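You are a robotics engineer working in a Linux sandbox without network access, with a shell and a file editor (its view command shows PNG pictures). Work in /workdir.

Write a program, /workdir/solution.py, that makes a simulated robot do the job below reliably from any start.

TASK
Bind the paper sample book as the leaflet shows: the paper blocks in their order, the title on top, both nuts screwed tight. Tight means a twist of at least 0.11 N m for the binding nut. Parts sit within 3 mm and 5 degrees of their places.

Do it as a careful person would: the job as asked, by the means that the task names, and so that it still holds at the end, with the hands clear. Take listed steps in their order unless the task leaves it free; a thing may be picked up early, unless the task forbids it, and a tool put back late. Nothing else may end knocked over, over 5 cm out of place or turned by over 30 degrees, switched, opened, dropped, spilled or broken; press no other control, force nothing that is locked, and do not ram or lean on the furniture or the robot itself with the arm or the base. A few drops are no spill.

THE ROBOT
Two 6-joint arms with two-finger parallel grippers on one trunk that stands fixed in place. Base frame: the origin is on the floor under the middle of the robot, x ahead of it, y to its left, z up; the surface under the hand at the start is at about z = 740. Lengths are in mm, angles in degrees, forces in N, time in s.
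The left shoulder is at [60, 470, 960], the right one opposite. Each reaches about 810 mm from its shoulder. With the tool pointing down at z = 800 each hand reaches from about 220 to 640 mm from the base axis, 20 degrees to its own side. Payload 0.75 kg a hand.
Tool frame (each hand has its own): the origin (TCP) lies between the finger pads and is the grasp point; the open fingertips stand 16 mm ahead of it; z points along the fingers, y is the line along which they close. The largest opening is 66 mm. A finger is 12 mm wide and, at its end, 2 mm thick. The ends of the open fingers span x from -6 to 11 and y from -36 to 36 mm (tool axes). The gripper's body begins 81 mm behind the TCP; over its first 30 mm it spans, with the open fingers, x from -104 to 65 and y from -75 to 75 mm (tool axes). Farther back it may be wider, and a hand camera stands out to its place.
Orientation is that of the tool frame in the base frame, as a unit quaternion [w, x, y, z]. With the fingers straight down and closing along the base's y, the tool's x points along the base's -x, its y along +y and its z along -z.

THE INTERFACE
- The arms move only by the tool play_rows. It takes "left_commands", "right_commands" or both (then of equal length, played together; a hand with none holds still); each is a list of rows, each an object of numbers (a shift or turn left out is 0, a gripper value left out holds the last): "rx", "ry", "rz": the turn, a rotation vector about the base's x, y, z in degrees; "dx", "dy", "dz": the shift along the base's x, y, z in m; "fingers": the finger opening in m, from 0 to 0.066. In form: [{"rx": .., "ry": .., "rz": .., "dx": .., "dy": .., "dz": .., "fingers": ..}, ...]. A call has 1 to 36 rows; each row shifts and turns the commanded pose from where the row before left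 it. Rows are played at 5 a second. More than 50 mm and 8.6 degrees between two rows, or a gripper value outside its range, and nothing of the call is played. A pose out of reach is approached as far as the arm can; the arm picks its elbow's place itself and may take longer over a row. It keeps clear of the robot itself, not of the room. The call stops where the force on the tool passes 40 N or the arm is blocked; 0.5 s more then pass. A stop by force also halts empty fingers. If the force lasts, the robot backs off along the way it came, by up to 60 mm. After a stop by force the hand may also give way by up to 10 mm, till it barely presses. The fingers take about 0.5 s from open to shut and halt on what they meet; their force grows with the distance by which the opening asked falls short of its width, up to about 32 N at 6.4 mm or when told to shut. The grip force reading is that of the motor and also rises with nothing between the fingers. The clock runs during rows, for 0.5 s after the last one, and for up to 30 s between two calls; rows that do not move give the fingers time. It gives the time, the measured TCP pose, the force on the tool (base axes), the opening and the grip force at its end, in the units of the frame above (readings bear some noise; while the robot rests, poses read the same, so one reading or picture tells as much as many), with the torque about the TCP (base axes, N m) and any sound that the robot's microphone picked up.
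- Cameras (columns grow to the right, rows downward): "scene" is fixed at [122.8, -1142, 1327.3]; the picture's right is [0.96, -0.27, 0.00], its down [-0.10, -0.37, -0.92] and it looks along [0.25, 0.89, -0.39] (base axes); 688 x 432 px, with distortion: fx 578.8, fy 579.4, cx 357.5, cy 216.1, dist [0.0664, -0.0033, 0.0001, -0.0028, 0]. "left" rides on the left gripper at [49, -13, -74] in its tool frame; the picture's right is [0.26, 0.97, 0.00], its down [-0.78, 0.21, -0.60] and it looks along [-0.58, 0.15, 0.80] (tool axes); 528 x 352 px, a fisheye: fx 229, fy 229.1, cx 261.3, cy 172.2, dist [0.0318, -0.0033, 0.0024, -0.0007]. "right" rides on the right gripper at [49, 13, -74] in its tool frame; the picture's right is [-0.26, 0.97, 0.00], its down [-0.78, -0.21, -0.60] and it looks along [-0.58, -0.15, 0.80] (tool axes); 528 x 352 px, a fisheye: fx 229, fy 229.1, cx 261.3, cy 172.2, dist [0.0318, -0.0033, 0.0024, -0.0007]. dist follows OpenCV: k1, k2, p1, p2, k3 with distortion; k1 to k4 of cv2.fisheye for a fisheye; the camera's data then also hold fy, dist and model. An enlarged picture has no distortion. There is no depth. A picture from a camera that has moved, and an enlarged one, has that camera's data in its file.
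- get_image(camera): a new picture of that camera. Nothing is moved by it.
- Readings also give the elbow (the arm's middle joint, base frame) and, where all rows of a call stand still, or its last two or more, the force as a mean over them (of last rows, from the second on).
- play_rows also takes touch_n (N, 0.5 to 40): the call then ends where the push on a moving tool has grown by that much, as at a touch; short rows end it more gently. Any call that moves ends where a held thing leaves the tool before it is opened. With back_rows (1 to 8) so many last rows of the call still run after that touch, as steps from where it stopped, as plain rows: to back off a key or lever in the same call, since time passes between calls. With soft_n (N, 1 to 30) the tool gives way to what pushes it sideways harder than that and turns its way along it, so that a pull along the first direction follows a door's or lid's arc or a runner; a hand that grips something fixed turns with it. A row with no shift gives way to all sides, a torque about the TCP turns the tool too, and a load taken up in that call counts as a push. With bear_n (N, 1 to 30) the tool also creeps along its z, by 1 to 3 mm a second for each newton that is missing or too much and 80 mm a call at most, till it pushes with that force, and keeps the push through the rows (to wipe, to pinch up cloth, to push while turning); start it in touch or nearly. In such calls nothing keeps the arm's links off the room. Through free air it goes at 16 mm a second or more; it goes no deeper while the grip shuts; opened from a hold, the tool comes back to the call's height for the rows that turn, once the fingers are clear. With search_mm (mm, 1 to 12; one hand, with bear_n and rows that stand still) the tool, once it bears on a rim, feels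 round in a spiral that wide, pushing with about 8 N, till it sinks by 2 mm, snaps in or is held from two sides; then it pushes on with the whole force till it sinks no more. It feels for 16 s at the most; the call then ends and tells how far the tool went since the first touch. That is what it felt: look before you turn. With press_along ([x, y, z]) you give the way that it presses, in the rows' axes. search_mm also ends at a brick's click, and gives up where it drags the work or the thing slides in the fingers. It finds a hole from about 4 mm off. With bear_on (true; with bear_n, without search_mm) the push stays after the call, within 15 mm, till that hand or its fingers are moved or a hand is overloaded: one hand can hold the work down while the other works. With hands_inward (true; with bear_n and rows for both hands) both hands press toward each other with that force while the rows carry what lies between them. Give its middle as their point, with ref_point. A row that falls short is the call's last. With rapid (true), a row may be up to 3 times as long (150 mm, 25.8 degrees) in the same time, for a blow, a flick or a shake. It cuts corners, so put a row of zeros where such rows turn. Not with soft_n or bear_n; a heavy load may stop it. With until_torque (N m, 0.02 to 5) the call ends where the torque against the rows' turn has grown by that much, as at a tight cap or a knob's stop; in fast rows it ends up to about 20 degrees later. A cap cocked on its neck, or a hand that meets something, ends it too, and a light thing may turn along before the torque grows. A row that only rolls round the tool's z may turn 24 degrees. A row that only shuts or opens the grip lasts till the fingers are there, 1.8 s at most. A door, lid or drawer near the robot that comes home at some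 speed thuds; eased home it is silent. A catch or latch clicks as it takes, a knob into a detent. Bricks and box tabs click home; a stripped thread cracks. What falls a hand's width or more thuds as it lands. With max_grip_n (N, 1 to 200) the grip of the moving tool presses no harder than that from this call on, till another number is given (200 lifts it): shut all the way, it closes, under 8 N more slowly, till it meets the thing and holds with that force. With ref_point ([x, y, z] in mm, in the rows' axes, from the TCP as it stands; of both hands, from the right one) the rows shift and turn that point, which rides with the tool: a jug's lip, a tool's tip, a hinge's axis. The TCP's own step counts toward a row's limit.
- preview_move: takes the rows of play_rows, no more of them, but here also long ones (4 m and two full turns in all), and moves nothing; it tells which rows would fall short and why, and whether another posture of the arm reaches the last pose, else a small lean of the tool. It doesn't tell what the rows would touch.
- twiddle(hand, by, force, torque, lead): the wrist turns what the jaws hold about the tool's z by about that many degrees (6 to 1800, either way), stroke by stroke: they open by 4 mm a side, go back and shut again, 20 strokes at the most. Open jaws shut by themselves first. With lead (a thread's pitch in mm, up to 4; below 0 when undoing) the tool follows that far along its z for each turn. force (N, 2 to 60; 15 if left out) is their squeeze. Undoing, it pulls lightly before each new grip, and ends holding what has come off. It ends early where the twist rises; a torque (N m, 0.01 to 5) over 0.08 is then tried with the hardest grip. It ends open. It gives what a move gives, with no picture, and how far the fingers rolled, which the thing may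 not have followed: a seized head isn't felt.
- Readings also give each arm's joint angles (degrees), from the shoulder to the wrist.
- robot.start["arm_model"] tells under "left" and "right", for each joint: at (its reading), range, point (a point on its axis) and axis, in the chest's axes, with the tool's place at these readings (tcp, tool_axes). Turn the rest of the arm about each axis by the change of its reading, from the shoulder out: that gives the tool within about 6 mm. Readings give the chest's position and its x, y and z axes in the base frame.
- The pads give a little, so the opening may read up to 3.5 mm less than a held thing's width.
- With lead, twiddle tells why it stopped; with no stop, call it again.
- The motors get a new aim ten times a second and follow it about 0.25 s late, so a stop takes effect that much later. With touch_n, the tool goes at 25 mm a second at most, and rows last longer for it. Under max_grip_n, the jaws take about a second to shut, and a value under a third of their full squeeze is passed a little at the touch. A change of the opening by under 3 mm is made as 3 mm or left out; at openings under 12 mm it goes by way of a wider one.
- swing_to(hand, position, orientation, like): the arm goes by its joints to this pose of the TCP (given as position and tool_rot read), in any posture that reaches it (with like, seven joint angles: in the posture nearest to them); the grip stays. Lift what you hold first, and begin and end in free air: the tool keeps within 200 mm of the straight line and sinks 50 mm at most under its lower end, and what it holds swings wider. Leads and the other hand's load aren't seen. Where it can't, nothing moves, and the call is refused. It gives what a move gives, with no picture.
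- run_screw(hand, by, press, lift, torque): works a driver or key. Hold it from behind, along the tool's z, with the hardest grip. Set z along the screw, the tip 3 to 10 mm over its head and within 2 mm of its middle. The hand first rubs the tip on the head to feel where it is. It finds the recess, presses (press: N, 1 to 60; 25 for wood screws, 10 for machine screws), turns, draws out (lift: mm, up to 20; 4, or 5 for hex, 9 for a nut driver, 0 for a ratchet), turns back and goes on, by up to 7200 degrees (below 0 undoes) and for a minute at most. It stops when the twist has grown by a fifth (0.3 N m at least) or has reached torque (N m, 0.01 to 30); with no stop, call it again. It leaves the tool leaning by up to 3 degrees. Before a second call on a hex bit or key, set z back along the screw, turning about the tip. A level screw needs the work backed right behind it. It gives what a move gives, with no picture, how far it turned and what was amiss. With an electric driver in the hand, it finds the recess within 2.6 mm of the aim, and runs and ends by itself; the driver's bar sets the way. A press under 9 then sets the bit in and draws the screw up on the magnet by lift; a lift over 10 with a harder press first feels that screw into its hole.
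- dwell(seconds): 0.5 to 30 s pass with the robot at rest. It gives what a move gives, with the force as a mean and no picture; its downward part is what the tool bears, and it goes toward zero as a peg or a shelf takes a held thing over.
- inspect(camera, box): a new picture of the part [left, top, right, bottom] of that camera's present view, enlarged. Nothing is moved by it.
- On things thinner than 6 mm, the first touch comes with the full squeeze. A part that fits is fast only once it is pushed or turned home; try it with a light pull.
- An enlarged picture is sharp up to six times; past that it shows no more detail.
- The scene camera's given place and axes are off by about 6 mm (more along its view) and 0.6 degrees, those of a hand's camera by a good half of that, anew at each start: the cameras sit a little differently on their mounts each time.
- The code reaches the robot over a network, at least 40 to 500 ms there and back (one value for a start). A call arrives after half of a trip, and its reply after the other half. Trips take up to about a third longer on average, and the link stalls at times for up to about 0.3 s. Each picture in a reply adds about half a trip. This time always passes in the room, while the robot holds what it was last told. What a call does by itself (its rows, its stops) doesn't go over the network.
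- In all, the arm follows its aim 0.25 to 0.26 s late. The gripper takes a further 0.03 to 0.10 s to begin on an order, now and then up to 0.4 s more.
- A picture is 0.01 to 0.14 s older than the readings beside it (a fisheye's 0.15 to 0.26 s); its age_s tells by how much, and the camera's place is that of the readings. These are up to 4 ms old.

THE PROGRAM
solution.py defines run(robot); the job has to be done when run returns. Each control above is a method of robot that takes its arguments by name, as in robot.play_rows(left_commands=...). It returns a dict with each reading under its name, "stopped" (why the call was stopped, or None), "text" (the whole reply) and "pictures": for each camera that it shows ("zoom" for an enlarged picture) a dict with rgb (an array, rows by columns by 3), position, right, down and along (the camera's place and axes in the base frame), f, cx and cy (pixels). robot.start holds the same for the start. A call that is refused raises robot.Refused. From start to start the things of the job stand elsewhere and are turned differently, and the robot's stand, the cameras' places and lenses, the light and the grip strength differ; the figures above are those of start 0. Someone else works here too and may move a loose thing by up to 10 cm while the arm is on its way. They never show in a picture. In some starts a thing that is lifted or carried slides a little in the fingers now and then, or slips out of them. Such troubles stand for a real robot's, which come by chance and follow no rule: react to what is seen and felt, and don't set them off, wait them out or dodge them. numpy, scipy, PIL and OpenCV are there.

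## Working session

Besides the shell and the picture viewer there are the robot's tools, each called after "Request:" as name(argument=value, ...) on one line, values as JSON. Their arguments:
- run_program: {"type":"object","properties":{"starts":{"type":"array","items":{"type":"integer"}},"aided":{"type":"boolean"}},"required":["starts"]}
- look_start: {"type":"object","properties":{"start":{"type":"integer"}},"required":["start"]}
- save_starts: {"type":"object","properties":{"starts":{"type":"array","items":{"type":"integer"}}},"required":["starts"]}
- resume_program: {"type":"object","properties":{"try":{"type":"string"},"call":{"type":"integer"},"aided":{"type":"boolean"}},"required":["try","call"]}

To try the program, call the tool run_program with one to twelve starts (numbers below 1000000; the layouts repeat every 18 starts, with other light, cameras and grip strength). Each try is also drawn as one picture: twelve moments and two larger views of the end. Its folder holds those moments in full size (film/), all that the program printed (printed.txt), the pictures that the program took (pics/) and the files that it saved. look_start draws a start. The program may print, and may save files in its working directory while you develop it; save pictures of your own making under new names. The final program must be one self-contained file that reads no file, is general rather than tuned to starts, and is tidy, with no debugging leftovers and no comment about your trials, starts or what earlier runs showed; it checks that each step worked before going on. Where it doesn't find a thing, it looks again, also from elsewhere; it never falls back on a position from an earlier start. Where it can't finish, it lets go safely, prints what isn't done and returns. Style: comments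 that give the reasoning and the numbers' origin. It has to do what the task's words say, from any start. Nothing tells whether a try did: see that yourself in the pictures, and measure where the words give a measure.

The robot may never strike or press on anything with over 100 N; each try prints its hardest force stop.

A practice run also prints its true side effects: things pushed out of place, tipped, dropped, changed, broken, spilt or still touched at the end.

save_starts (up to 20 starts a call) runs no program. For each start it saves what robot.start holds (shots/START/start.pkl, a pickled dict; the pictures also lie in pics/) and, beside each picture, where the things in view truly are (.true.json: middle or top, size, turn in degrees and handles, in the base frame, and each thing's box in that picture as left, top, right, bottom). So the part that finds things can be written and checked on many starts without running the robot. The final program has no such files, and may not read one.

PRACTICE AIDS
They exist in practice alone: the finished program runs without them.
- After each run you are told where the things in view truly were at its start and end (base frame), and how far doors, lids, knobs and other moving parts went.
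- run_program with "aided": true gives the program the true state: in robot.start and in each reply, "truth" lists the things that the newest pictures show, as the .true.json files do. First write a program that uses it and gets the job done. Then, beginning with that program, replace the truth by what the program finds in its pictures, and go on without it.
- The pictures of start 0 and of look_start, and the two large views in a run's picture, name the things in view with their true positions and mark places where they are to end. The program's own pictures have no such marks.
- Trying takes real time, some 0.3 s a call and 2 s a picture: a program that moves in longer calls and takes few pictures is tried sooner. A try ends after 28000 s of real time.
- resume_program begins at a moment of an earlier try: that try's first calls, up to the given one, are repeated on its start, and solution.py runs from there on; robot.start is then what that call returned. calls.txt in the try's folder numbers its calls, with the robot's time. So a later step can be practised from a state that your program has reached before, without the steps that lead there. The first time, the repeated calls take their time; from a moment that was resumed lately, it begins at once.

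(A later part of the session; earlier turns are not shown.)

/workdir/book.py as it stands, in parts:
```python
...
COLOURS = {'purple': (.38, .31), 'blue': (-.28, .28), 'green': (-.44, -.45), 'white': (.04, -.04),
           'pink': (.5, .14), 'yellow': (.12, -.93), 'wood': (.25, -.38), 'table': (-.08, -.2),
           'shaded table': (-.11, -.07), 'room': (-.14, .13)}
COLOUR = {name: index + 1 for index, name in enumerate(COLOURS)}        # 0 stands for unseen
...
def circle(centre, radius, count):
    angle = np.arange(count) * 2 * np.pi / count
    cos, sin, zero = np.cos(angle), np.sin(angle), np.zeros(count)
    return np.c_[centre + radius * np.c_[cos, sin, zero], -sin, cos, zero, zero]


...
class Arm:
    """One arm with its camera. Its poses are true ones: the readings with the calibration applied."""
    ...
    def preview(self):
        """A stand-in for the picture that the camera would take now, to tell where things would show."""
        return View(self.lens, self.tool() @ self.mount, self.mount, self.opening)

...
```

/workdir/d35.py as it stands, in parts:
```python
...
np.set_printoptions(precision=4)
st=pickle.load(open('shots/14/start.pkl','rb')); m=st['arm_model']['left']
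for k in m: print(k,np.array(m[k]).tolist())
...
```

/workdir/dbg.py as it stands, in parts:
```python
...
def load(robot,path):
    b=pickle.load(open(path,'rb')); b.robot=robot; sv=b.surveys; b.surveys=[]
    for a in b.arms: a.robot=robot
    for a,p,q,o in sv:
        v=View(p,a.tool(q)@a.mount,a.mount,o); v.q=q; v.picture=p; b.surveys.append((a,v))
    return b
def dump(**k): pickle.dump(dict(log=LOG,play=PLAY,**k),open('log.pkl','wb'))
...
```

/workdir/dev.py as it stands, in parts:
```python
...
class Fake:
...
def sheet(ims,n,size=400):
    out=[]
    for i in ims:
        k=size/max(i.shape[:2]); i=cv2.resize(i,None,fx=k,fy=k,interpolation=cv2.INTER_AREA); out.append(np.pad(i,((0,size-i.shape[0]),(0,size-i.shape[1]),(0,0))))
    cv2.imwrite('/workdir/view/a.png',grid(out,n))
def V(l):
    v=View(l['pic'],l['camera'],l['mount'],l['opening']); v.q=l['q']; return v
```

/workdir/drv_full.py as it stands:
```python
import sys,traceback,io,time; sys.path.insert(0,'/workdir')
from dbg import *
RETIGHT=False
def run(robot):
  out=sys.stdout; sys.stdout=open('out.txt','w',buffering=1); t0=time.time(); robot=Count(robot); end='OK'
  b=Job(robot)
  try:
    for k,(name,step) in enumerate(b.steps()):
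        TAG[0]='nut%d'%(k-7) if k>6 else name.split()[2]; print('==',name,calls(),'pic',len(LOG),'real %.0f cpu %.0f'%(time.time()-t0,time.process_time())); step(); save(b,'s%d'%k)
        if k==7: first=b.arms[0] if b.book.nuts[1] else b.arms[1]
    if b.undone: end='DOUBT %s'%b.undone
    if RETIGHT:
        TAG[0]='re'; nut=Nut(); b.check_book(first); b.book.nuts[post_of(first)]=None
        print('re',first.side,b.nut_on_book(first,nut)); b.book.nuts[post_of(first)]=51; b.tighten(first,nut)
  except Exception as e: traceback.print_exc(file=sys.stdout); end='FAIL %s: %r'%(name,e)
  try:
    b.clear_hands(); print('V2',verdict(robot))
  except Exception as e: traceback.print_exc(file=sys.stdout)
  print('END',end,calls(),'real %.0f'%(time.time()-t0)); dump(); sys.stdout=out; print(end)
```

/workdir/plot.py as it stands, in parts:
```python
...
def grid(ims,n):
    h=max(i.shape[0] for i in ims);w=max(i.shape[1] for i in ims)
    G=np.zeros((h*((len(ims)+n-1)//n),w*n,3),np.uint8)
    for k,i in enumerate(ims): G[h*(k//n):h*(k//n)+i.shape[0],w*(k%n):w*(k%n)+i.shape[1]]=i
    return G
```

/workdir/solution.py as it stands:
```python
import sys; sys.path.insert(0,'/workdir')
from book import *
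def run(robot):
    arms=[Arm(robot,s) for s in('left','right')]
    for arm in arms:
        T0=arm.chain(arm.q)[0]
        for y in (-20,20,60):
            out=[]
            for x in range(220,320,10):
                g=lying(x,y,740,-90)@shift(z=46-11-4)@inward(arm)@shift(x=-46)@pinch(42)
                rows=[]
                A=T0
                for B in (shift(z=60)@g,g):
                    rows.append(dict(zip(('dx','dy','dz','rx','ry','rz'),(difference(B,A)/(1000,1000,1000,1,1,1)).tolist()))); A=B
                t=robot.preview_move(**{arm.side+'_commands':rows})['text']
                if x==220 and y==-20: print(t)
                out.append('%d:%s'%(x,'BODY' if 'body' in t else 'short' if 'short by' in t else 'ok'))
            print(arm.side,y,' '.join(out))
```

```bash
cd /workdir && cp drv_full.py solution.py; export OMP_NUM_THREADS=1; python - <<'E'
import json
d=json.load(open('/workdir/shots/900/pics/000_left.true.json')); print(json.dumps(d)[:1500])
E
cat > d42.py <<'E'
# colour statistics from saved start pictures
from dev import *
import glob
S={}
rows=[]
for d in sorted(glob.glob('shots/*'),key=lambda p:int(p.split('/')[1])):
    s=int(d.split('/')[1]); st=pickle.load(open(d+'/start.pkl','rb'))
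    for side in('left','right'):
        a=Arm(Fake(st),side); v=a.preview()
        things=json.load(open(f'{d}/pics/000_{side}.true.json'))['things']
        sm=cv2.GaussianBlur(v.tone,(0,0),1); R=sm[...,[0,2]]-sm[...,1:2]; G=np.log(v.rgb.astype(float).mean(2)+8)
        row={}
        for t in things:
            key=[k for k in t if 'box' in k]
            if not key: continue
            l,tp,r,b=[int(x) for x in t[key[0]]]
            n=t['name'].split()[0]
            cls={'back':['purple','pink'],'front':['purple','pink'],'blue':['blue','room'],'green':['green'],'yellow':['yellow'],'pink':['pink','purple'],'white':['white'],'paper':['wood'],'cover':['wood']}.get(n)
            if not cls: continue
            m=np.zeros(v.clear.shape,bool); m[max(0,tp):b,max(0,l):r]=1
            m&=np.isin(v.colours,[COLOUR[c] for c in cls]); m=ndimage.binary_erosion(m,iterations=2)
            if m.sum()<40: continue
            row['wood' if cls==['wood'] else n]=(*np.median(R[m],0),np.median(G[m]),m.sum())
        m=ndimage.binary_erosion(np.isin(v.colours,[COLOUR['table'],COLOUR['shaded table']]),iterations=3)
        row['table']=(*np.median(R[m],0),np.median(G[m]),m.sum())
        rows.append((s,side,row))
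pickle.dump(rows,open('colrows.pkl','wb'))
names=sorted({k for s,sd,r in rows for k in r})
for n in names:
    A=np.array([r[n] for s,sd,r in rows if n in r])
    rel=np.array([np.subtract(r[n],r['wood'])[:3] for s,sd,r in rows if n in r and 'wood' in r])
    print('%7s n=%3d mean'%(n,len(A)),A[:,:3].mean(0),'sd',A[:,:3].std(0),'min',A[:,:3].min(0),'max',A[:,:3].max(0),'| rel wood mean',rel.mean(0),'sd',rel.std(0))
E
timeout 550 python d42.py
```

```text
{"time_s": 0.0, "things": [{"name": "back cover", "centre": [468.0, 54.0, 768.0], "size": [127.0, 60.0, 56.0], "yaw": -54.0, "tilt": 0, "foot_top_z": [740.0, 796.0], "box": [179, 102, 253, 171]}, {"name": "blue paper block", "centre": [399.0, -279.0, 760.0], "size": [125.0, 58.0, 8.0], "yaw": -90.0, "tilt": 0, "foot_top_z": [756.0, 764.0], "box": [4, 42, 75, 115]}, {"name": "green paper block", "centre": [313.0, 316.0, 760.0], "size": [125.0, 58.0, 8.0], "yaw": -91.0, "tilt": 0, "foot_top_z": [756.0, 764.0], "box": [353, 51, 440, 120]}, {"name": "yellow paper block", "centre": [503.0, 313.0, 760.0], "size": [125.0, 58.0, 8.0], "yaw": -94.0, "tilt": 0, "foot_top_z": [756.0, 764.0], "box": [313, 167, 328, 192]}, {"name": "pink paper block", "centre": [304.0, -279.0, 760.0], "size": [125.0, 58.0, 8.0], "yaw": -91.0, "tilt": 0, "foot_top_z": [756.0, 764.0], "box": [5, -16, 78, 67]}, {"name": "white paper block", "centre": [408.0, 315.0, 760.0], "size": [125.0, 58.0, 8.0], "yaw": -91.0, "tilt": 0, "foot_top_z": [756.0, 764.0], "box": [333, 113, 410, 162]}, {"name": "front cover", "centre": [494.0, -278.0, 757.0], "size": [127.0, 60.0, 3.0], "yaw": -93.0, "tilt": 0, "foot_top_z": [756.0, 759.0], "box": [22, 98, 76, 141]}, {"name": "binding nut", "centre": [466.0, 183.0, 753.0], "size": [20.0, 20.0, 10.0], "yaw": 15.0, "tilt":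 0, "foot_top_z": [748.0, 758.0], "box": [281, 144, 294, 157]}, {"name": "binding nut", "centre": [505.0, -172.0, 753.0], "size": [20.0, 20.0, 10.0], "yaw": 17
   back n=127 mean [0.4  0.32 4.62] sd [0.04 0.06 0.13] min [0.29 0.21 4.2 ] max [0.51 0.46 4.96] | rel wood mean [ 0.18  0.67 -0.32] sd [0.03 0.06 0.11]
   blue n=146 mean [-0.27  0.27  5.06] sd [0.03 0.03 0.1 ] min [-0.38  0.2   4.83] max [-0.16  0.36  5.32] | rel wood mean [-0.49  0.63  0.12] sd [0.02 0.02 0.06]
  front n= 95 mean [0.39 0.31 4.62] sd [0.04 0.03 0.1 ] min [0.28 0.23 4.39] max [0.53 0.4  4.95] | rel wood mean [ 0.17  0.67 -0.35] sd [0.02 0.02 0.06]
  green n= 91 mean [-0.42 -0.44  4.78] sd [0.03 0.03 0.11] min [-0.5  -0.53  4.48] max [-0.36 -0.35  5.03] | rel wood mean [-0.64 -0.1  -0.14] sd [0.01 0.01 0.04]
   pink n=141 mean [0.5  0.14 5.11] sd [0.03 0.03 0.1 ] min [0.41 0.07 4.88] max [0.6  0.21 5.34] | rel wood mean [0.29 0.49 0.17] sd [0.02 0.02 0.07]
  table n=156 mean [-0.04 -0.15  4.95] sd [0.03 0.03 0.11] min [-0.14 -0.23  4.65] max [ 0.06 -0.07  5.27] | rel wood mean [-0.26  0.2   0.01] sd [0.01 0.02 0.06]
  white n=102 mean [ 0.04 -0.04  5.3 ] sd [0.03 0.03 0.11] min [-0.03 -0.12  5.02] max [0.1  0.04 5.57] | rel wood mean [-0.17  0.3   0.38] sd [0.01 0.01 0.05]
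   wood n=156 mean [ 0.22 -0.35  4.94] sd [0.03 0.04 0.11] min [ 0.14 -0.45  4.63] max [ 0.31 -0.26  5.26] | rel wood mean [0. 0. 0.] sd [0. 0. 0.]
 yellow n= 73 mean [ 0.13 -0.92  5.1 ] sd [0.03 0.04 0.11] min [ 0.04 -1.    4.74] max [ 0.19 -0.73  5.34] | rel wood mean [-0.08 -0.57  0.18] sd [0.02 0.04 0.05]
```

```bash
cd /workdir && export OMP_NUM_THREADS=1; nproc; cat > d43.py <<'E'
# chroma of purple / pink / white in logged pictures against casts taken from the wood
from dev import *
import glob
from multiprocessing import Pool
def one(run):
    L=pickle.load(open(run+'/log.pkl','rb'))['log']; out=[]; first={}
    for k,l in enumerate(L[:75]):
        v=V(l); sm=cv2.GaussianBlur(v.tone,(0,0),1); R=sm[...,[0,2]]-sm[...,1:2]; G=np.log(v.rgb.astype(float).mean(2)+8)
        w=ndimage.binary_erosion(v.colours==COLOUR['wood'],iterations=2)
        cast=np.median(R[w],0)-(.22,-.35) if w.mean()>.01 else None
        if cast is not None and v.fisheye is not None: first.setdefault(l['side'],[]).append(cast)
        for name,cls in (('mag',['purple','pink']),('blue',['blue','room']),('white',['white'])):
            m=ndimage.binary_erosion(np.isin(v.colours,[COLOUR[c] for c in cls]),iterations=2)
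            if name=='white': m&=G>np.median(G[v.clear>0])+.25
            lab,n=ndimage.label(m)
            for i in range(1,n+1):
                mm=lab==i
                if mm.sum()>(400 if v.fisheye is not None else 4000): out.append(dict(run=run,k=k,side=l['side'],name=name,c=np.median(R[mm],0),lo=np.percentile(R[mm][:,1]-.6*R[mm][:,0],[10,90]),g=np.median(G[mm]),cast=cast,zoom=v.fisheye is None))
    for o in out: o['cam']=np.median(first[o['side']],0) if o['side'] in first else np.zeros(2)
    return out
if __name__=='__main__':
    runs=[r for r in sorted(glob.glob('runs/04[23]_start*'))]
    with Pool(4) as p: R=sum(p.map(one,runs),[])
    pickle.dump(R,open('colblobs.pkl','wb'))
E
timeout 570 python d43.py; cat > d44.py <<'E'
from dev import *
R=pickle.load(open('colblobs.pkl','rb'))
ims=[]
for mode in('raw','cam','pic'):
    im=np.full((620,760,3),255,np.uint8)
    px=lambda c:(int((c[0]+.55)*600),int((.65-c[1])*600))
    for o in R:
        c=o['c']-(0 if mode=='raw' else o['cam'] if mode=='cam' or o['cast'] is None else o['cast'])
        col={'mag':(128,0,128) if o['g']<4.85 else (180,120,255),'blue':(255,100,0),'white':(120,120,120)}[o['name']]
        cv2.circle(im,px(c),2,col,-1 if o['zoom'] else 1)
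    for n,c in COLOURS.items(): cv2.drawMarker(im,px(c),(0,0,0),cv2.MARKER_CROSS,14,2); cv2.putText(im,n,px(c),0,.5,(0,0,255))
    cv2.putText(im,mode,(10,20),0,.8,(0,0,0),2); ims.append(im)
cv2.imwrite('view/a.png',grid(ims,3))
for run in sorted({o['run'] for o in R}):
    print(run,[next((o['cam'] for o in R if o['run']==run and o['side']==s),None) for s in('left','right')])
E
python d44.py
```

```text
1
runs/042_start19 [array([-0.01,  0.03]), array([-0.03,  0.05])]
runs/042_start21 [array([-0.05,  0.03]), array([0.  , 0.01])]
runs/042_start24 [array([-0.02, -0.  ]), array([-0.02,  0.02])]
runs/042_start25 [array([ 0.04, -0.04]), array([0., 0.])]
runs/042_start26 [array([ 0.03, -0.05]), array([ 0.05, -0.06])]
runs/042_start27 [array([0.02, 0.  ]), array([ 0.05, -0.02])]
runs/042_start29 [array([0.  , 0.01]), array([-0.07,  0.04])]
runs/042_start31 [array([ 0.07, -0.03]), array([-0.07,  0.04])]
runs/042_start32 [array([-0., -0.]), array([0., 0.])]
runs/042_start33 [array([ 0.01, -0.01]), array([-0.02,  0.01])]
runs/042_start34 [array([0.02, 0.  ]), array([ 0.02, -0.01])]
runs/042_start35 [array([0.03, 0.01]), array([ 0.05, -0.02])]
runs/043_start36 [array([-0.,  0.]), array([ 0.01, -0.02])]
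runs/043_start38 [array([-0.04,  0.  ]), array([-0.01, -0.03])]
runs/043_start40 [array([-0.02, -0.  ]), array([-0.02, -0.02])]
runs/043_start41 [array([0.02, 0.01]), array([0., 0.])]
runs/043_start42 [array([-0.02,  0.03]), array([ 0.03, -0.  ])]
runs/043_start44 [array([-0.02,  0.02]), array([0., 0.])]
runs/043_start45 [array([ 0.02, -0.06]), array([ 0.03, -0.06])]
runs/043_start46 [array([-0.04,  0.01]), array([-0.01, -0.  ])]
runs/043_start47 [array([-0.02, -0.04]), array([ 0.04, -0.07])]
runs/043_start48 [array([-0.06,  0.01]), array([-0.02,  0.  ])]
runs/043_start49 [array([-0.01, -0.  ]), array([ 0.05, -0.04])]
runs/043_start50 [array([ 0.01, -0.01]), array([-0.03,  0.02])]
```

View /workdir/view/a.png

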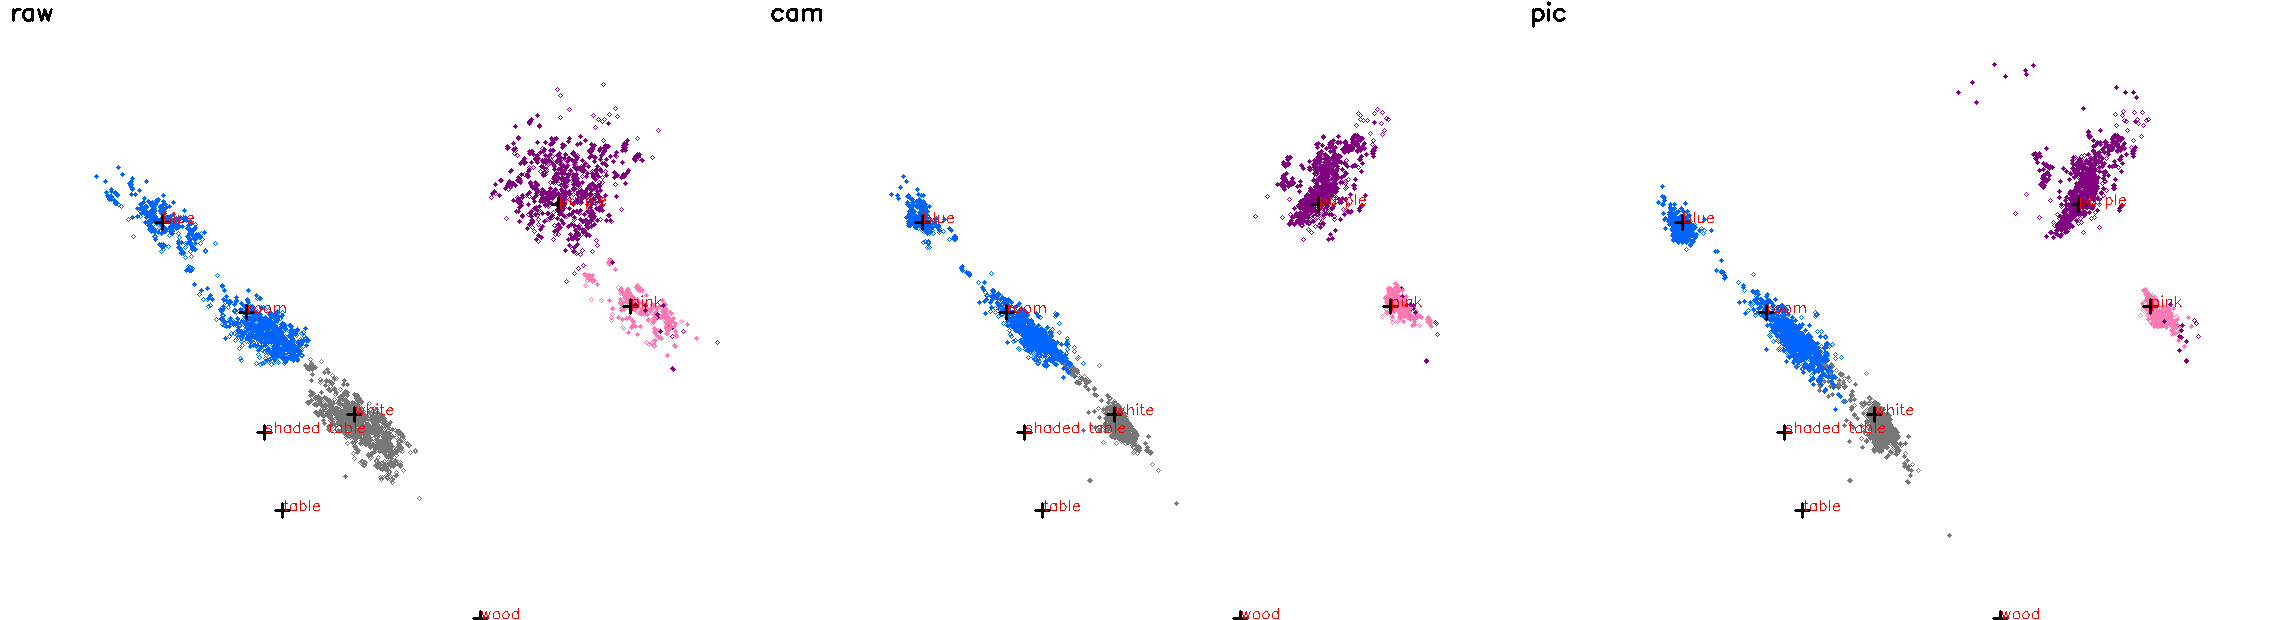

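```bash
cd /workdir && cat nl.sh; for s in 36 38 40 41 42 44 45 46 48 49 50; do f=runs/043_start$s/out.txt; echo "## $s notips $(grep -c 'no tips' $f) nopost $(grep -c 'no post' $f) notmade $(grep -c 'not made' $f) picks $(grep -c 'pick miss' $f) lowers $(grep -c ' lower ' $f) stops $(grep -c '\[stopped' $f) reach $(grep -c 'out of reach' $f) nutpicks $(grep -c 'nut miss' $f) rounds $(grep -c ' round ' $f) | $(grep proofs $f | tr '\n' ' ') | $(grep reconcile $f | tr '\n' ' ')"; done; grep -h -e '\[stopped' -e 'slipped' -e 'out of reach' runs/043_start*/out.txt | cut -c1-200; grep -h 'gaps' runs/043_start*/out.txt | sed 's/.*shares \([0-9.]*\) \([0-9.]*\).*/\1/' | sort | uniq -c; grep -h ' tips ' runs/043_start*/out.txt | sed 's/.*share \([0-9.]*\) \([0-9.]*\).*/\2/' | sort | uniq -c
```

```text
#!/bin/bash
# compact nut log
for n in "${@:2}"; do echo "=== $n"; sed -n '/first nut/,$p' runs/$1_start$n/out.txt | sed -E 's/round \[ *[-0-9.]+ +[-0-9.]+ +([-0-9.]+) *\] miss/z\1/; s/(nut depth [-0-9.]+).*(push.*)/\1 \2/; s/ +/ /g; s/0\.([0-9]{3})\/[15]/\1/g; s/(\.[0-9])[0-9]([] ])/\1\2/g; /^ *(rough|File|\^|~)/d' | tr '\n' '|' | sed 's/| nut \[/\n nut [/g; s/|==/\n==/g; s/| hold/\n hold/g' | cut -c1-2000; echo; done
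## 36 notips 4 nopost 0 notmade 0 picks 8 lowers 7 stops 1 reach 0 nutpicks 2 rounds 28 |   proofs 7   proofs 7  |   reconcile [ 1.16 -0.6 ] [ 0.03 -0.08  0.27  0.46 -0.24] 
## 38 notips 0 nopost 0 notmade 0 picks 6 lowers 7 stops 0 reach 0 nutpicks 3 rounds 19 |   proofs 7   proofs 9  |   reconcile [1.3  2.29] [-0.02  0.21 -0.45  0.52  0.92] 
## 40 notips 0 nopost 0 notmade 0 picks 6 lowers 6 stops 1 reach 0 nutpicks 0 rounds 0 |  |   reconcile [0.41 1.86] [-0.03  0.28 -0.55  0.17  0.74] 
## 41 notips 0 nopost 0 notmade 0 picks 6 lowers 6 stops 1 reach 1 nutpicks 2 rounds 30 |   proofs 9   proofs 7  |   reconcile [-1.09  0.28] [-0.03 -0.25  0.9  -0.44  0.11] 
## 42 notips 0 nopost 0 notmade 0 picks 7 lowers 6 stops 2 reach 4 nutpicks 1 rounds 0 |  |   reconcile [ 0.99 -1.42] [ 0.05 -0.08  0.2   0.4  -0.57] 
## 44 notips 0 nopost 0 notmade 0 picks 3 lowers 3 stops 0 reach 0 nutpicks 0 rounds 0 |  |   reconcile [-0.93 -0.82] [-0.   -0.34  0.97 -0.37 -0.33] 
## 45 notips 0 nopost 0 notmade 0 picks 6 lowers 6 stops 0 reach 0 nutpicks 3 rounds 24 |   proofs 9   proofs 9  |   reconcile [1.   1.74] [-0.01  0.39 -0.98  0.4   0.69] 
## 46 notips 0 nopost 0 notmade 0 picks 6 lowers 7 stops 0 reach 0 nutpicks 4 rounds 30 |   proofs 9   proofs 9  |   reconcile [0.07 1.  ] [-0.02  0.16 -0.43  0.03  0.4 ] 
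## 48 notips 0 nopost 0 notmade 0 picks 6 lowers 6 stops 1 reach 0 nutpicks 3 rounds 20 |   proofs 8   proofs 9  |   reconcile [-0.94 -0.43] [-0.01 -0.09  0.15 -0.38 -0.17] 
## 49 notips 0 nopost 0 notmade 0 picks 6 lowers 7 stops 0 reach 0 nutpicks 2 rounds 23 |   proofs 7   proofs 9  |   reconcile [ 0.26 -0.87] [ 0.02  0.09 -0.29  0.1  -0.35] 
## 50 notips 0 nopost 0 notmade 0 picks 7 lowers 6 stops 1 reach 0 nutpicks 2 rounds 22 |   proofs 7   proofs 9  |   reconcile [0.02 0.46] [-0.01  0.11 -0.3   0.01  0.19] 
   [stopped 211 play_rows: stopped in row 6 (right hand): the held thing left the tool; the commanded pose is now the measured one]
   [stopped 84 play_rows: stopped in row 3 (right hand): the held thing left the tool; the commanded pose is now the measured one]
   [stopped 67 play_rows: stopped in row 1 (right hand): the held thing left the tool; the commanded pose is now the measured one]
   [71 ['right hand out of reach, approached as far as the arm can: row 33 (row 33: the arm is stretched; short by 2.0 mm and 4.0 degrees)']]
   [stopped 66 play_rows: stopped in row 5 (left hand): the held thing left the tool; the commanded pose is now the measured one]
   [stopped 191 play_rows: stopped in row 8 (left hand): the held thing left the tool; the commanded pose is now the measured one]
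   [407 ["right hand out of reach, approached as far as the arm can: row 3 (row 3: the arm would meet the robot's body; short by 4.0 mm and 0.0 degrees)"]]
   [420 ["right hand out of reach, approached as far as the arm can: row 3 (row 3: the arm would meet the robot's body; short by 5.0 mm and 0.0 degrees)"]]
   [433 ["right hand out of reach, approached as far as the arm can: row 3 (row 3: the arm would meet the robot's body; short by 4.0 mm and 0.0 degrees)"]]
   [445 ["right hand out of reach, approached as far as the arm can: row 3 (row 3: the arm would meet the robot's body; short by 5.0 mm and 0.0 degrees)"]]
   [stopped 348 play_rows: stopped in row 20 (left hand): the held thing left the tool; the commanded pose is now the measured one]
  the nut has slipped out of the left hand
   [stopped 185 play_rows: stopped in row 5 (left hand): the held thing left the tool; the commanded pose is now the measured one]
      1 0.91
      5 0.93
      7 0.94
     20 0.95
     10 0.96
     14 0.97
      2 0.98
      2 0.99
      1 1.00
      1 0.90
      1 0.91
      2 0.93
      3 0.94
      9 0.95
      2 0.96
      6 0.97
     17 0.98
     24 0.99
      2 1.00
```

```bash
cd /workdir && ./nl.sh 043 36 38 41 45 46 48 49 50 | cut -c1-900
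```

```text
=== 36
== screwing on the first nut call 387 pic 66 real 707 cpu 18
 nut [ 457.3 -208.9 752.6] [0. 0. 1.] moved [-0.3 0.3 -0.0]| nut miss [-0.5 0.1 -0.2 -0.3 0.3 0.1] lean 0| held [ 1.1 -0. 12.5] tilt 1.7 share 1.0 0.95| nut depth 6.4 push 8.8| on book [40.6 18.6 53.9] 0.91
 hold [ 1.5 -0.3 1.0]| z3.6 [ -4.8 -1.5 -27.4]| z4.0 [-0.5 0.1 1.6]| 036, 024, 036, 046, z2.6 [-0.3 1.6 2.4]| z2.5 [-1.3 -1.1 1.7]| 020, 038, z2.0 [-1.4 0.0 2.6]| z2.2 [-1.1 -0.7 2.4]| 020, 018, 010, 010, 010, -010, z0.0 [-0.8 -0.2 0.7]| 034, 020, 000, 024, -010, 000, z-1.8 [-1.4 -0.1 -0.2]| 010, 062, z-2.2 [-1.7 0.3 -1.8]| 078 086 078 096 g31, z-2.2 [-1.5 0.9 -1.8]| 132 g31, z-2.7 [-2.0 0.8 -2.5]| z-2.5 [-1.3 -0.7 -0.2]| 142 g31, z-2.3 [-2.3 0.1 0.2]| 148 g31,| proofs 7
== screwing on the second nut call 639 pic 88 real 1599 cpu 28
 nut [469.7 179.1 753.7 ] [0. 0. 1.] moved [-1.0 -0.7 0.7]| nut miss [-0.9 0.2 -1.1 0.1 0.3 -0.0] lean 0| held [ 2.8 0.2 13.2] tilt 3.7 share 1.0 0.97| nut depth 0.6 push 0.7| held [ 2.6 0.2 13.5] tilt 3.8 share 1.0 0.97| nut depth 7.5 push 2.9| on book [-40.0 18.8 54.8] 0.96
 hold [-0.4 0.3 0.2]| z3.2 [ -1.6 -3.4 -32.5]| z3.2 [ 0.5 0.6 -1.2]| 020, 042, 010, 030, 018, 000, z1.9 [-1.7 0.9 -1.2]| 030, 010, 020, 000, 018, 030, z-0.0 [-2.6 0.1 -1.4 ]| z0.0 [ 1.3 0.4 -0.3]| 020, 020, 010, -020, -020, 000, z-1.6 [-2.5 -0.9 -3.8 ]| z-1.7 [ 0.9 1.3 -0.5]| -010, 040, 068, z-2.8 [-0.6 -0.3 -2.9]| z-3.1 [-0.3 0.7 0.1]| 074 084 082 136 g31, z-2.9 [ 0.2 0.2 -0. ]| 124 g31, z-3.0 [ 0.1 -0.6 -1.0]| 134 g31, z-3.0 [ 0.3 -1.5 -1.4]| 136 g31, z-2.9 [ 1.2 0. -1.5]| 128 g31, z-3. [ 0.7 -0.8 -2. ]| 136 g31, z-3.2 [ 0.2 -0.3 -2.1]| 124 g31,| proofs 7|V2 unaided|END OK call 918 real 2713|

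=== 38
== screwing on the first nut call 370 pic 55 real 680 cpu 16
 nut [ 558.7 -153.5 753.8] [0. 0. 1.] moved [-1.0 1.4 0.7]| nut miss [-0.1 -0.8 -0.9 -0.0 -0.2 -0.1 ] lean 0| held [ 2.4 -0.1 12.5] tilt 1.2 share 1.0 0.97| nut depth 6.1 push 9.6| on book [40.5 17.7 55.7] 0.92
 hold [-0.8 -0.2 -0.6]| z4.6 [ -4.3 -3.8 -26.6]| z4.5 [ 0.0 0.2 -0.1]| 020, 010, 030, 000, 030, 044, z2.8 [-0.3 0.3 -0.6 ]| 020, 020, 030, 032, 020, 030, z1.1 [-0.8 -0.8 -0.1]| 000, 030, -010, -010, 018, 030, z-0.8 [-1.5 -0.0 -1.3]| 048, z-1.0 [-2.2 -0.1 -1.7]| 036 058 062 066 g33, z-1.5 [-1.1 0.5 -3.7]| z-1.6 [-1.5 -0.7 -0.4]| 088 062 100 114 g33, z-1.6 [-1.6 -0.6 -0.5]| 092 208 g33, z-1.8 [-2.6 1.2 -0.9]| z-1.9 [-2.2 -1.8 -0.3]| 158 g34,| proofs 7
== screwing on the second nut call 599 pic 72 real 1538 cpu 23
 nut [361.1 219.6 751.1] [-0.1 -0.6 0.7] moved [ 0.8 -1.5 -0.0]| nut miss [-0.8 -0.4 -0.6 0.1 -0.0 0.3] lean 30| lay tilt 1 lean 10
 nut [443.0 353.3 752.2] [0. 0. 1.] moved [ 0.0 -0.8 1.0]| nut miss [-0.9 -0.1 -0.1 -0.0 0.3 -0.1] lean 0| held [ 1.6 0.3 11.6] tilt 3.7 share 1.0 0.98| nut depth 4.9 push 9.7| on book [-40.2 19.3 56.5] 0.88
 hold [-1.9 -0.2 -0.8]| z5.8 [ 2.4 0. -30.8]| z6.3 [ 0.3 0.3 -0.2]| 010, 030, 030, 020, 032, 024, z3.6 [-1.9 0.0 -1.9]| 010, 030, 010, 020, 020, 030, z2.4 [-0.7 -0.0 -1.1]| 030, -030, 030, 016, 040, 004, z0.2 [-1.0 0.6 -1.7]| 040, 044, 088, z-0.0 [-0.9 0.2 -1.8]| 094 194 g33, z-0.9 [-1.4 -0.9 -1.9]| 176 g33, z-0.9 [-0.2 -0.3 -2.1]| 192 g33,| proofs 9|V2 unaided|END OK call 820 real 2429|

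=== 41
== screwing on the first nut call 381 pic 59 real 664 cpu 15
 nut [473.3 400.9 752.3] [0. 0. 1.] moved [0.0 0.7 0.5]| nut miss [-1.5 -0.1 -1.3 0.0 0.0 0.1] lean 0| held [ 2.3 0.3 13.5] tilt 2.8 share 1.0 0.98| nut depth 5.9 push 8.1| on book [-40.2 19.5 54.8] 0.92
 hold [ 0.2 -1.1 -1.1]| z5.2 [ 4.6 -0.1 -22.2]| z5.3 [ 1.5 0.8 -0.4]| 030, 022, 034, -010, 000, 000, z3.7 [-1.2 1.8 -3.4]| z3.9 [ 1.8 0.3 -1.0]| 030, 030, 030, -010, 020, 038, z1.7 [ 0.3 -0.8 -1.0]| 030, 032, 044, 030, 030, 000, z0.0 [-0.2 -0.4 -3.1 ]| z-0.0 [ 0.6 -0.2 -0.8 ]| 032, 088, z-0.0 [ 0.3 -0.6 -0.6]| 084 094 090 084 g33, z-0.7 [-0.2 -1.0 -2.4]| z-0.9 [1.7 0.8 0.6]| 240 g33, z-0.6 [3.0 0.6 0.4]| z-0.9 [-1.0 -0.6 0.9]| 214 g33, z-0.5 [ 0.9 -0.5 1.0]| 236 g33,| proofs 9
== screwing on the second nut call 625 pic 79 real 1445 cpu 23
 nut [ 450.8 -188.2 752.7] [0. 0. 1.] moved [-0.4 0.7 0.4]| nut miss [ 1.5 0.8 1.0 0.1 -0.4 -0.2] lean 0| held [-0.4 -0.1 11.2] tilt 1.1 share 1.0 1.00| nut depth 4.4 push 10.3| on book [39.5 19.3 56.7] 0.95
 hold [-0.8 -1.2 -0.5]| z5.4 [ -3.0 -2.8 -27.2]| z5.5 [-0.3 0.2 -3.5]| z5.9 [ 0.1 -0.7 0.5]| 000, 020, 030, 084, z4.8 [ 0.7 -0.4 0.8]| 080, z4.0 [-0.3 -0.9 -0.8]| 032, z3.7 [-0.7 -0.7 -1.2]| 036, 010, 042, 010, 020, 072, z1.9 [ 1.1 -2.4 0.8]| 030 042 068 090 g33, z1.4 [ 0.7 -1.8 0.4]| 016 038 030 020 g33, z1.8 [-1.7 -0.1 0.7]| 020, 120, z0.4 [-0.3 -1.9 -1.2]| 016 014 028 012 g33, z0.7 [-0.0 -1.3 -1.9]| 010, z0.6 [ 0.9 -0.6 -2.5]| z0.3 [-1.1 0.1 -0.7]| 036, 070, z-0.1 [-1.3 -1.0 -2.5]| z-1.0 [-0.4 -0.0 -1.3]| 058 068 082 094 g33, z-0.7 [-1.2 -1.8 -0.6]| 254 g33, z-0.3 [ 1.1 -0.3 -0.5]| 272 g33,| proofs 7|V2 unaided|END OK call 954 real 2575|

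=== 45
== screwing on the first nut call 336 pic 58 real 594 cpu 15
 nut [ 326.4 -100.3 752.5] [0. 0. 1.] moved [ 0.3 -0.0 0.5]| nut miss [-1.6 -0.1 -0.1 -0.0 0.1 0.2] lean 0| held [ 2.1 0.1 11.1] tilt 1.0 share 1.0 0.97| nut depth 4.5 push 8.5| on book [40.3 18.2 56.3] 0.98
 hold [0.1 1.5 0.6]| z4.9 [ -3.1 -2.4 -31.4]| z5.8 [-0.3 -0.1 -0.6]| 042, 050, z4.9 [-1.8 0.1 -1.6 ]| 010, 010, 020, 020, z4.3 [-1.3 0.4 -1.8]| 036, -020, -010, 000, 024, 030, z1.9 [-0.8 0.5 -2.0]| 000, 040, 020, -020, 030, 020, z0.1 [-0.0 0.4 -2.8]| z0.2 [-0.1 -0.8 -0.5]| -020, 052, z-0.7 [ 0.1 -0.4 -2.0]| 054 080 052 070 g33, z-0.5 [ 0.0 -0.6 -1.3]| 080 104 192 g34, z-0.6 [ 0.4 1.2 -2.5]| z-0.9 [-0.7 -1.2 -0.3]| 188 g33, z-0.5 [-1.8 0.1 -0.6]| 186 g33,| proofs 9
== screwing on the second nut call 551 pic 76 real 1387 cpu 22
 nut [288.1 290.8 749.9] [-0.5 0.0 0.8] moved [ 0.2 -0.5 -1.3]| nut miss [-3.2 3.7 -1.1 0.4 0.2 -0.0] lean 20| lay tilt 1 lean 15
 nut [504.3 385.6 753.7] [0. 0. 1.] moved [-1.1 -0.7 2.9]| nut miss [-0.1 0.1 -1.8 0.1 0.0 0.0] lean 0| held [ 0.4 0.3 15.6] tilt 2.6 share 1.0 0.98| nut depth 7.2 push 2.7| on book [-40.0 19.4 53.8] 0.91
 hold [-1.7 -0.6 -0.2]| z4.3 [ -1.1 1.5 -28.9]| z4.5 [ 1.0 -0.7 -0.0]| 030, 030, 010, 032, 024, 030, z2.2 [ 0.2 0.1 -0.6]| -010, 020, 052, z1.5 [-1.1 -0.6 -0.2]| 040 046 024 040 g33, z0.9 [-0.5 -0.4 -0.5]| -010, 030, z0.2 [-0.5 -0.5 -0.2]| 028, 030, 010, 020, 010, 020, z-1.1 [-1.8 -2.5 -1.8]| 020, 020, 068, z-2.2 [-0.3 0.5 -2.2]| z-2.0 [ 2.0 -0.7 -0.4]| 080 092 106 198 g34, z-2.6 [-0.5 -3.4 -1.2]| z-2.8 [ 1.6 -0.3 0.0]| 210 g33, z-2.8 [ 1.8 -0.1 -0.2]| 198 g33,| proofs 9|V2 unaided|END OK call 821 real 2353|

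=== 46
== screwing on the first nut call 329 pic 51 real 691 cpu 13
 nut [ 507.8 -156.1 750.1 ] [0.0 0.6 0.7] moved [ 1.4 -0.3 0.2]| nut miss [ 1.4 -0.7 1.0 0.0 -0.3 -0.1] lean 15| lay tilt 2 lean 25
 nut [ 446.9 -290.3 753.8] [0. 0. 1.] moved [ 1.7 -0.0 1.6]| nut miss [ 0.3 -0.8 0.9 -0.0 0.2 0.0] lean 0| held [ 0.2 0.0 10.7] tilt 0.6 share 1.0 0.99| nut depth 3.8 push 5.5| on book [41. 17.7 55.6] 0.97
 hold [-0.7 -0.5 0.6]| z5.5 [ -4.6 -3.2 -25.6]| z5.4 [-2.1 -1.1 1.1]| 060, z5.8 [-0.7 2.0 -2.0]| 030, 038, 030, 020, 010, z3.8 [-1.2 0.3 -0.6]| -020, 020, 018, 020, 010, 032, z1.7 [-0.9 0.8 -2.2]| z1.7 [-0. 0.1 0.8]| 034, 020, 056, z1.2 [-1.0 -0.2 1.0]| 024 018 032 056 g26, z0.6 [-1.2 -0.2 0.8 ]| 010 020 036 016 g26, z0.3 [-2.0 -0.3 0.6]| 000, z0.3 [-0.8 0.8 0.6]| 020, 058, z-0.2 [-0.7 0.6 0.3]| 050 098 098 098 g25, z-1.2 [-2.1 -0.4 -0.7 ]| 160 g26, z-0.5 [-1.8 0.4 -1.4]| 154 g26, z-0.4 [-1.2 0.6 -1.3]| 168 g26,| proofs 9
== screwing on the second nut call 596 pic 75 real 1793 cpu 25
 nut [417.7 181.7 749.7] [-0.0 -0.5 0.8] moved [ 0.8 -0.4 -0.4 ]| nut miss [-0.4 1.7 -1.7 0.5 0.2 -0.0] lean 30| lay tilt 1 lean 5
 nut [444.1 322.6 753.6] [0. 0. 1.] moved [ 0.2 -0.5 2.1]| nut miss [-0.6 0.3 -0.4 0.0 0.1 -0.0] lean 0| held [ 1.2 0.2 13.4 ] tilt 1.2 share 0.9 0.97| nut depth 5.1 push 8.0| on book [-40.2 19.0 56.4] 0.88
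 hold [-0.8 -1.2 -1.4]| z6. [ 3.0 1.9 -30.1]| z5.8 [0.0 0.5 1.0]| 122, z5.8 [-2.1 -1.9 0.2]| 026, 030, 064, z4.5 [-1.1 1.0 0.3]| 020, 032, z3.9 [-2.2 -0.2 -0.6]| 032, 030, 100, z3.0 [-2.3 -0.3 -0.7]| 026, 010, 000, z2.3 [-2.5 -0.1 -0.0]| z2.3 [0.9 0.6 1.1]| 032, 086, z1.4 [-1.9 0.8 0.4]| 020 028 036 020 g26, z0.7 [-2.4 1.1 -0.4]| 020, -030, 038, z-0.0 [-0.0 0.9 -0.8]| 020, 072, z-0.1 [-1.3 0.7 -2.3]| z-0.5 [-0.7 0.0 -6.2]| z0.2 [1.6 0.1 1.6]| 066 080 098 160 g26, z-0.6 [-1.6 -1.6 0.9]| 170 g26, z-0.7 [-0.1 -0.4 0.5]| 168 g26,| proofs 9|V2 unaided|END OK call 888 real 3263|

=== 48
== screwing on the first nut call 329 pic 56 real 594 cpu 14
 nut [328.0 411.2 751.9] [0. 0. 1.] moved [ 0.9 -0.2 -0.3]| nut miss [ 0.9 -0.3 0.4 0.0 -0.3 -0.0] lean 0| [stopped 348 play_rows: stopped in row 20 (left hand): the held thing left the tool; the commanded pose is now the measured one]| the nut has slipped out of the left hand
 nut [315.8 100.2 744.7] [0. 0. 1.] moved [ 0.3 -0.8 -2.3]| nut miss [-0.0 -0.1 0.1 -0.0 0.0 0.1] lean 0| held [ 1.2 0.3 12.6] tilt 3.6 share 0.9 0.97| nut depth 5.9 push 9.0| on book [-39.4 19. 56.4] 0.91
 hold [-0.9 0.1 -0.5]| z5.1 [ -1.2 -0.7 -33.6]| z5.8 [0.7 0.6 0.1]| -010, 020, -020, 020, -050, 020, z3.9 [-0.6 0.4 -0.1]| -010, 030, -010, -010, -010, -030, z2.0 [-1.0 0.0 -0.9]| 024, 028, -010, 000, 020, -020, z0.2 [-1.3 0.2 -1.1 ]| 010, 066, z-0.1 [-1.6 0.1 -1.5 ]| 060 068 064 088 g32, z-0.2 [-0.6 1.4 -1.4]| 112 g33, z-0.4 [-1.4 0.3 -2.3]| z-0.2 [0.9 0.8 0.2]| 114 g33, z-0.3 [ 0.6 0.8 -0.1]| 148 g33, z-0.2 [ 0.9 0. -0.4]| 228 g33,| proofs 8
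== screwing on the second nut call 553 pic 79 real 1430 cpu 26
 nut [ 494.8 -188.8 752.5 ] [0. 0. 1.] moved [-1.9 -0.2 0.1]| nut miss [-0.8 0.1 0.6 -0.1 0.2 -0.0] lean 0| held [ 2.1 -0.0 10.6] tilt 0.3 share 1.0 0.95| nut depth 4.3 push 8.4| on book [38.7 18.7 56.5] 0.92
 hold [-2.1 1.6 -1.5]| z5.5 [ -3.2 -0.7 -30.2]| z5.8 [-0.5 -0.4 -0.2 ]| 030, 024, 010, 020, 044, 030, z3.8 [-1.5 -0.3 0. ]| 030, -010, 020, -010, 030, -010, z2.0 [-0.9 0.6 -0.6]| 044, 000, -030, 010, -010, 000, z0.4 [-1.1 0.3 -0.8 ]| 020, 020, 086, z-0.3 [-1.3 0.1 -1.0]| 094 094 086 090 g33, z-1.1 [-2.0 0.1 -1.5]| 190 g33, z-0.5 [-0.6 0.5 -1.3]| 174 g33, z-0.5 [-0.2 0.1 -1.3]| 200 g33,| proofs 9|V2 unaided|END OK call 733 real 2175|

=== 49
== screwing on the first nut call 343 pic 56 real 684 cpu 14
 nut [ 300.0 -223.8 752.1] [0. 0. 1.] moved [ 1.2 -0.6 0.6]| nut miss [-0.0 -0.0 -0.5 -0.0 0.1 0.1] lean 0| held [ 1.3 -0.0 12.0] tilt 0.3 share 1.0 0.94| nut depth 5.3 push 9.8| on book [38.6 18.4 56.7] 1.00
 hold [-1.3 0.6 0.1]| z4.8 [ -3.1 -0.2 -30.8]| z5.2 [ 0.2 0.9 -3.7]| z5.1 [-1.1 -1.0 0.1]| 010, 000, 028, 030, -020, 030, z3.6 [-2.6 -0.3 -3.7]| z3.5 [0.4 0.3 0.5]| 020, 022, 030, 036, 010, 010, z1.6 [-1.8 -0.1 -2.3]| z2.0 [ 0.5 -0.0 -0.4]| 000, 010, 010, 022, 028, 020, z-0.1 [-0.5 0.1 -2.8]| z-0.4 [-0.2 -0.8 -2.3]| 030, 040, 060, z-0.8 [-0.6 -0.8 -3.2]| z-0.7 [ 0.0 -0.2 -0.9]| 080 068 078 136 g30, z-1.1 [ 0.6 1.9 -3.3 ]| z-0.6 [ 0.9 -0.0 -0.0]| 150 g30, z-1.2 [ 0.8 -0.1 -0.9]| 170 g30,| proofs 7
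== screwing on the second nut call 605 pic 77 real 1771 cpu 22
 nut [536.4 265.7 744.6] [0. 0. 1.] moved [ 3.2 2.6 -5.3]| nut miss [ 0.3 -0.8 0.2 -0.2 -0.0 -0.3] lean 0| held [ 1.4 0.1 11.5] tilt 0.5 share 1.0 0.97| nut depth 3.8 push 6.5| on book [-40.6 18.1 55.1] 0.90
 hold [-1.4 -0.3 -1.8]| z6.5 [ 2.5 0.9 -29.5]| z6.6 [-0.4 0.8 -0.7]| 000, 010, 000, 012, 032, 028, z4.4 [-1.4 -0.0 -1.6]| 028, 030, -010, 010, 030, 036, z2.5 [-1.2 1.9 -1.9 ]| 010, 010, 014, 018, -010, 020, z1.1 [-1.9 0.6 -0.9]| 030, 042, 070, z-0.0 [-2.2 1.5 -1.9]| 076 082 092 190 g30, z-0.2 [-2.4 1.3 -2.6]| z-0.5 [ 0.8 -0.0 -0.9]| 200 g30, z-0.3 [ 0.5 -0.7 -1.0]| 182 g30,| proofs 9|V2 unaided|END OK call 840 real 2867|

=== 50
== screwing on the first nut call 332 pic 56 real 583 cpu 15
 nut [365.0 266.4 752.2] [0. 0. 1.] moved [0.1 0.7 1.4]| nut miss [ 0.3 -1.3 0.1 -0.3 -0.1 0.1] lean 0| held [-0.2 0.2 12.4] tilt 2.2 share 1.0 0.96| nut depth 6.0 push 8.0| on book [-39.2 19.7 55.7 ] 0.92
 hold [-1.1 -1.2 -1.8]| z6.5 [ 4.0 0.3 -29.3]| z6.4 [-0.4 0.8 0.5]| 030, 030, 000, 024, 094, z5.0 [-0.8 1.5 0.3]| 020, z4.5 [-0.2 0.2 0.5]| -020, 000, 008, 006, 030, 030, z2.3 [-1.7 -0.6 0.7]| 010, 036, 010, 000, 066, z1.4 [-2.1 -0.6 0.6]| 010 024 020 072 g28, z0.6 [-0.9 -0.2 0.6]| 040 032 032 052 g28, z0.9 [-1.6 -0.7 1. ]| 048 048 064 078 g28, z0.1 [-1.7 -0.7 1.4]| 088 106 090 120 g28, z-0.2 [-0.9 0.3 -0.1]| 170 g28, z0.2 [-1.8 1.2 0.0]| 210 g28,| proofs 7
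== screwing on the second nut call 573 pic 74 real 1544 cpu 23
 nut [ 372.7 -317.3 752.5] [0. 0. 1.] moved [-0.0 0.2 1.1]| nut miss [-1.3 -0.6 -0.1 -0.0 0.3 0.0] lean 0| held [ 3.0 0.0 11.7] tilt 1.9 share 1.0 0.95| nut depth 4.2 push 10.2| on book [39.9 18.8 55.8] 0.94
 hold [-0.6 0.4 -0.6]| z5.0 [ -2.2 -0.7 -31.8]| z5.1 [-0.4 0.5 -0.7]| 032, 020, 030, -020, 010, -010, z4.1 [-0.8 -0.2 -1.2 ]| 000, -010, -020, 000, 000, -010, z1.7 [-0.7 0.4 -1.6]| 010, 020, -010, -030, 020, -010, z-0.1 [-1.1 0.1 -1.8]| 020, 046, z-0.6 [-1.1 0.4 -2.8 ]| z-0.4 [-0.4 -0.7 0.9]| 050 048 060 060 g28, z-0.8 [-0.4 0.4 -0.5]| 090 094 102 102 g28, z-1.0 [-0.3 0.5 -0.7]| 174 g28, z-0.8 [ 0.2 -1.7 -0.7]| 184 g28, z-0.8 [ 1.7 -1.4 -1.0]| 184 g28,| proofs 9|V2 unaided|END OK call 788 real 2373|
```

```bash
cd /workdir && export OMP_NUM_THREADS=1; sed -n '/yellow block/,/white block/p' runs/043_start36/out.txt | cut -c1-200; grep -n -B3 -A12 'no tips' runs/043_start36/out.txt | cut -c1-200 | head -60
```

```text
== threading the yellow block call 161 pic 41 real 281 cpu 11
  pick miss [-0.25  0.51  0.61  0.06  0.07  0.27]
  viewpoint [ 36. -22.]
  held change [ 0.26  0.   -0.22  0.39  0.1  -0.02] share 1.00
  tips [ 0.8  -0.48  0.41 -0.   -0.08 -0.03] share 0.96 0.99 vis 1.00
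  lower 1.9 short 7/0.8 6/0.5 6/0.5 6/0.5 6/0.5 0/0.9 -1/0.8 -2/0.5 -7/2.8 -10/1.0 -14/1.3 -18/1.4 -22/1.4 -26/0.8 -29/0.8 -34/1.5 -35/1.0 -35/0.4 -35/0.4 -35/0.6 -35/0.6 push 8.6
  gaps [1.52 0.42] off [ 0.35  0.09  0.36 -0.2 ] shares 0.97 0.91 [287.02  -1.18 743.32  -0.07  -0.06 -91.24] tilt 0.9
== threading the pink block call 198 pic 44 real 338 cpu 12
  pick miss [-0.36 -0.53 -0.04 -0.03  0.22  0.12]
  viewpoint [-36. -22.]
   [stopped 211 play_rows: stopped in row 6 (right hand): the held thing left the tool; the commanded pose is now the measured one]
  pick miss [0.81 0.2  0.38 0.14 0.04 0.07]
  viewpoint [-36. -22.]
  held change [-0.96  0.03 -7.02 -0.18 -0.69 -0.19] share 1.00
  no tips
  viewpoint [-28. -20.]
  held change [ 0.02  0.03 -0.02  0.01  0.02 -0.  ] share 1.00
  no tips
  viewpoint [-20. -18.]
  held change [-0.01  0.01  0.    0.03 -0.02  0.02] share 1.00
  no tips
  viewpoint [-40. -26.]
  held change [-0.01 -0.05 -0.01 -0.02  0.   -0.01] share 1.00
  no tips
  pick miss [ 0.75  1.01  1.92  0.36 -0.19  0.34]
  viewpoint [-36. -22.]
  held change [-1.75  0.04 -0.06 -0.17  0.22  0.37] share 1.00
  tips [-0.52 -0.2  -1.17 -0.31  0.11 -0.16] share 0.98 0.98 vis 1.00
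  lower 3.0 short 7/4.0 7/0.4 6/0.7 6/0.7 6/0.7 7/1.2 5/0.4 5/0.8 5/0.8 5/0.7 5/0.7 4/0.4 4/0.3 1/0.1 -1/0.7 -1/0.6 -3/1.2 -7/2.9 -12/1.8 -13/2.8S -14/5.2S -17/3.2 -21/1.3 -26/1.9 -26/0.8 -26/0.4 -26/
  gaps [0.46 0.63] off [-0.62 -0.46 -0.62 -0.54] shares 0.96 0.92 [284.68  17.53 741.18  -0.02   0.11 -88.21] tilt 0.2
== threading the white block call 291 pic 57 real 518 cpu 16
28-  pick miss [0.81 0.2  0.38 0.14 0.04 0.07]
29-  viewpoint [-36. -22.]
30-  held change [-0.96  0.03 -7.02 -0.18 -0.69 -0.19] share 1.00
31:  no tips
32-  viewpoint [-28. -20.]
33-  held change [ 0.02  0.03 -0.02  0.01  0.02 -0.  ] share 1.00
34:  no tips
35-  viewpoint [-20. -18.]
36-  held change [-0.01  0.01  0.    0.03 -0.02  0.02] share 1.00
37:  no tips
38-  viewpoint [-40. -26.]
39-  held change [-0.01 -0.05 -0.01 -0.02  0.   -0.01] share 1.00
40:  no tips
41-  pick miss [ 0.75  1.01  1.92  0.36 -0.19  0.34]
42-  viewpoint [-36. -22.]
43-  held change [-1.75  0.04 -0.06 -0.17  0.22  0.37] share 1.00
44-  tips [-0.52 -0.2  -1.17 -0.31  0.11 -0.16] share 0.98 0.98 vis 1.00
45-  lower 3.0 short 7/4.0 7/0.4 6/0.7 6/0.7 6/0.7 7/1.2 5/0.4 5/0.8 5/0.8 5/0.7 5/0.7 4/0.4 4/0.3 1/0.1 -1/0.7 -1/0.6 -3/1.2 -7/2.9 -12/1.8 -13/2.8S -14/5.2S -17/3.2 -21/1.3 -26/1.9 -26/0.8 -26/0.4 -
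46-  gaps [0.46 0.63] off [-0.62 -0.46 -0.62 -0.54] shares 0.96 0.92 [284.68  17.53 741.18  -0.02   0.11 -88.21] tilt 0.2
47-== threading the white block call 291 pic 57 real 518 cpu 16
48-  pick miss [ 1.87  0.36  1.49  0.12 -0.28  0.28]
49-  viewpoint [ 36. -22.]
50-  held change [ 0.33 -0.07  0.57 -0.86 -0.06 -0.13] share 1.00
51-  tips [ 0.93 -0.25  0.2   0.12 -0.15 -0.1 ] share 0.94 0.94 vis 1.00
52-  lower 2.2 short 7/1.9 7/0.7 7/0.9 7/0.7 7/0.8 7/0.7 7/1.2 7/1.4 7/0.7 7/1.1 7/0.3 7/0.5 5/0.5 2/0.2 1/0.6 -1/0.6 -4/1.8 -9/1.8 -12/0.8 -13/0.5 -13/3.3S -14/4.7S -18/3.8 -19/1.5 -19/0.9 -19/0.2 -1
```

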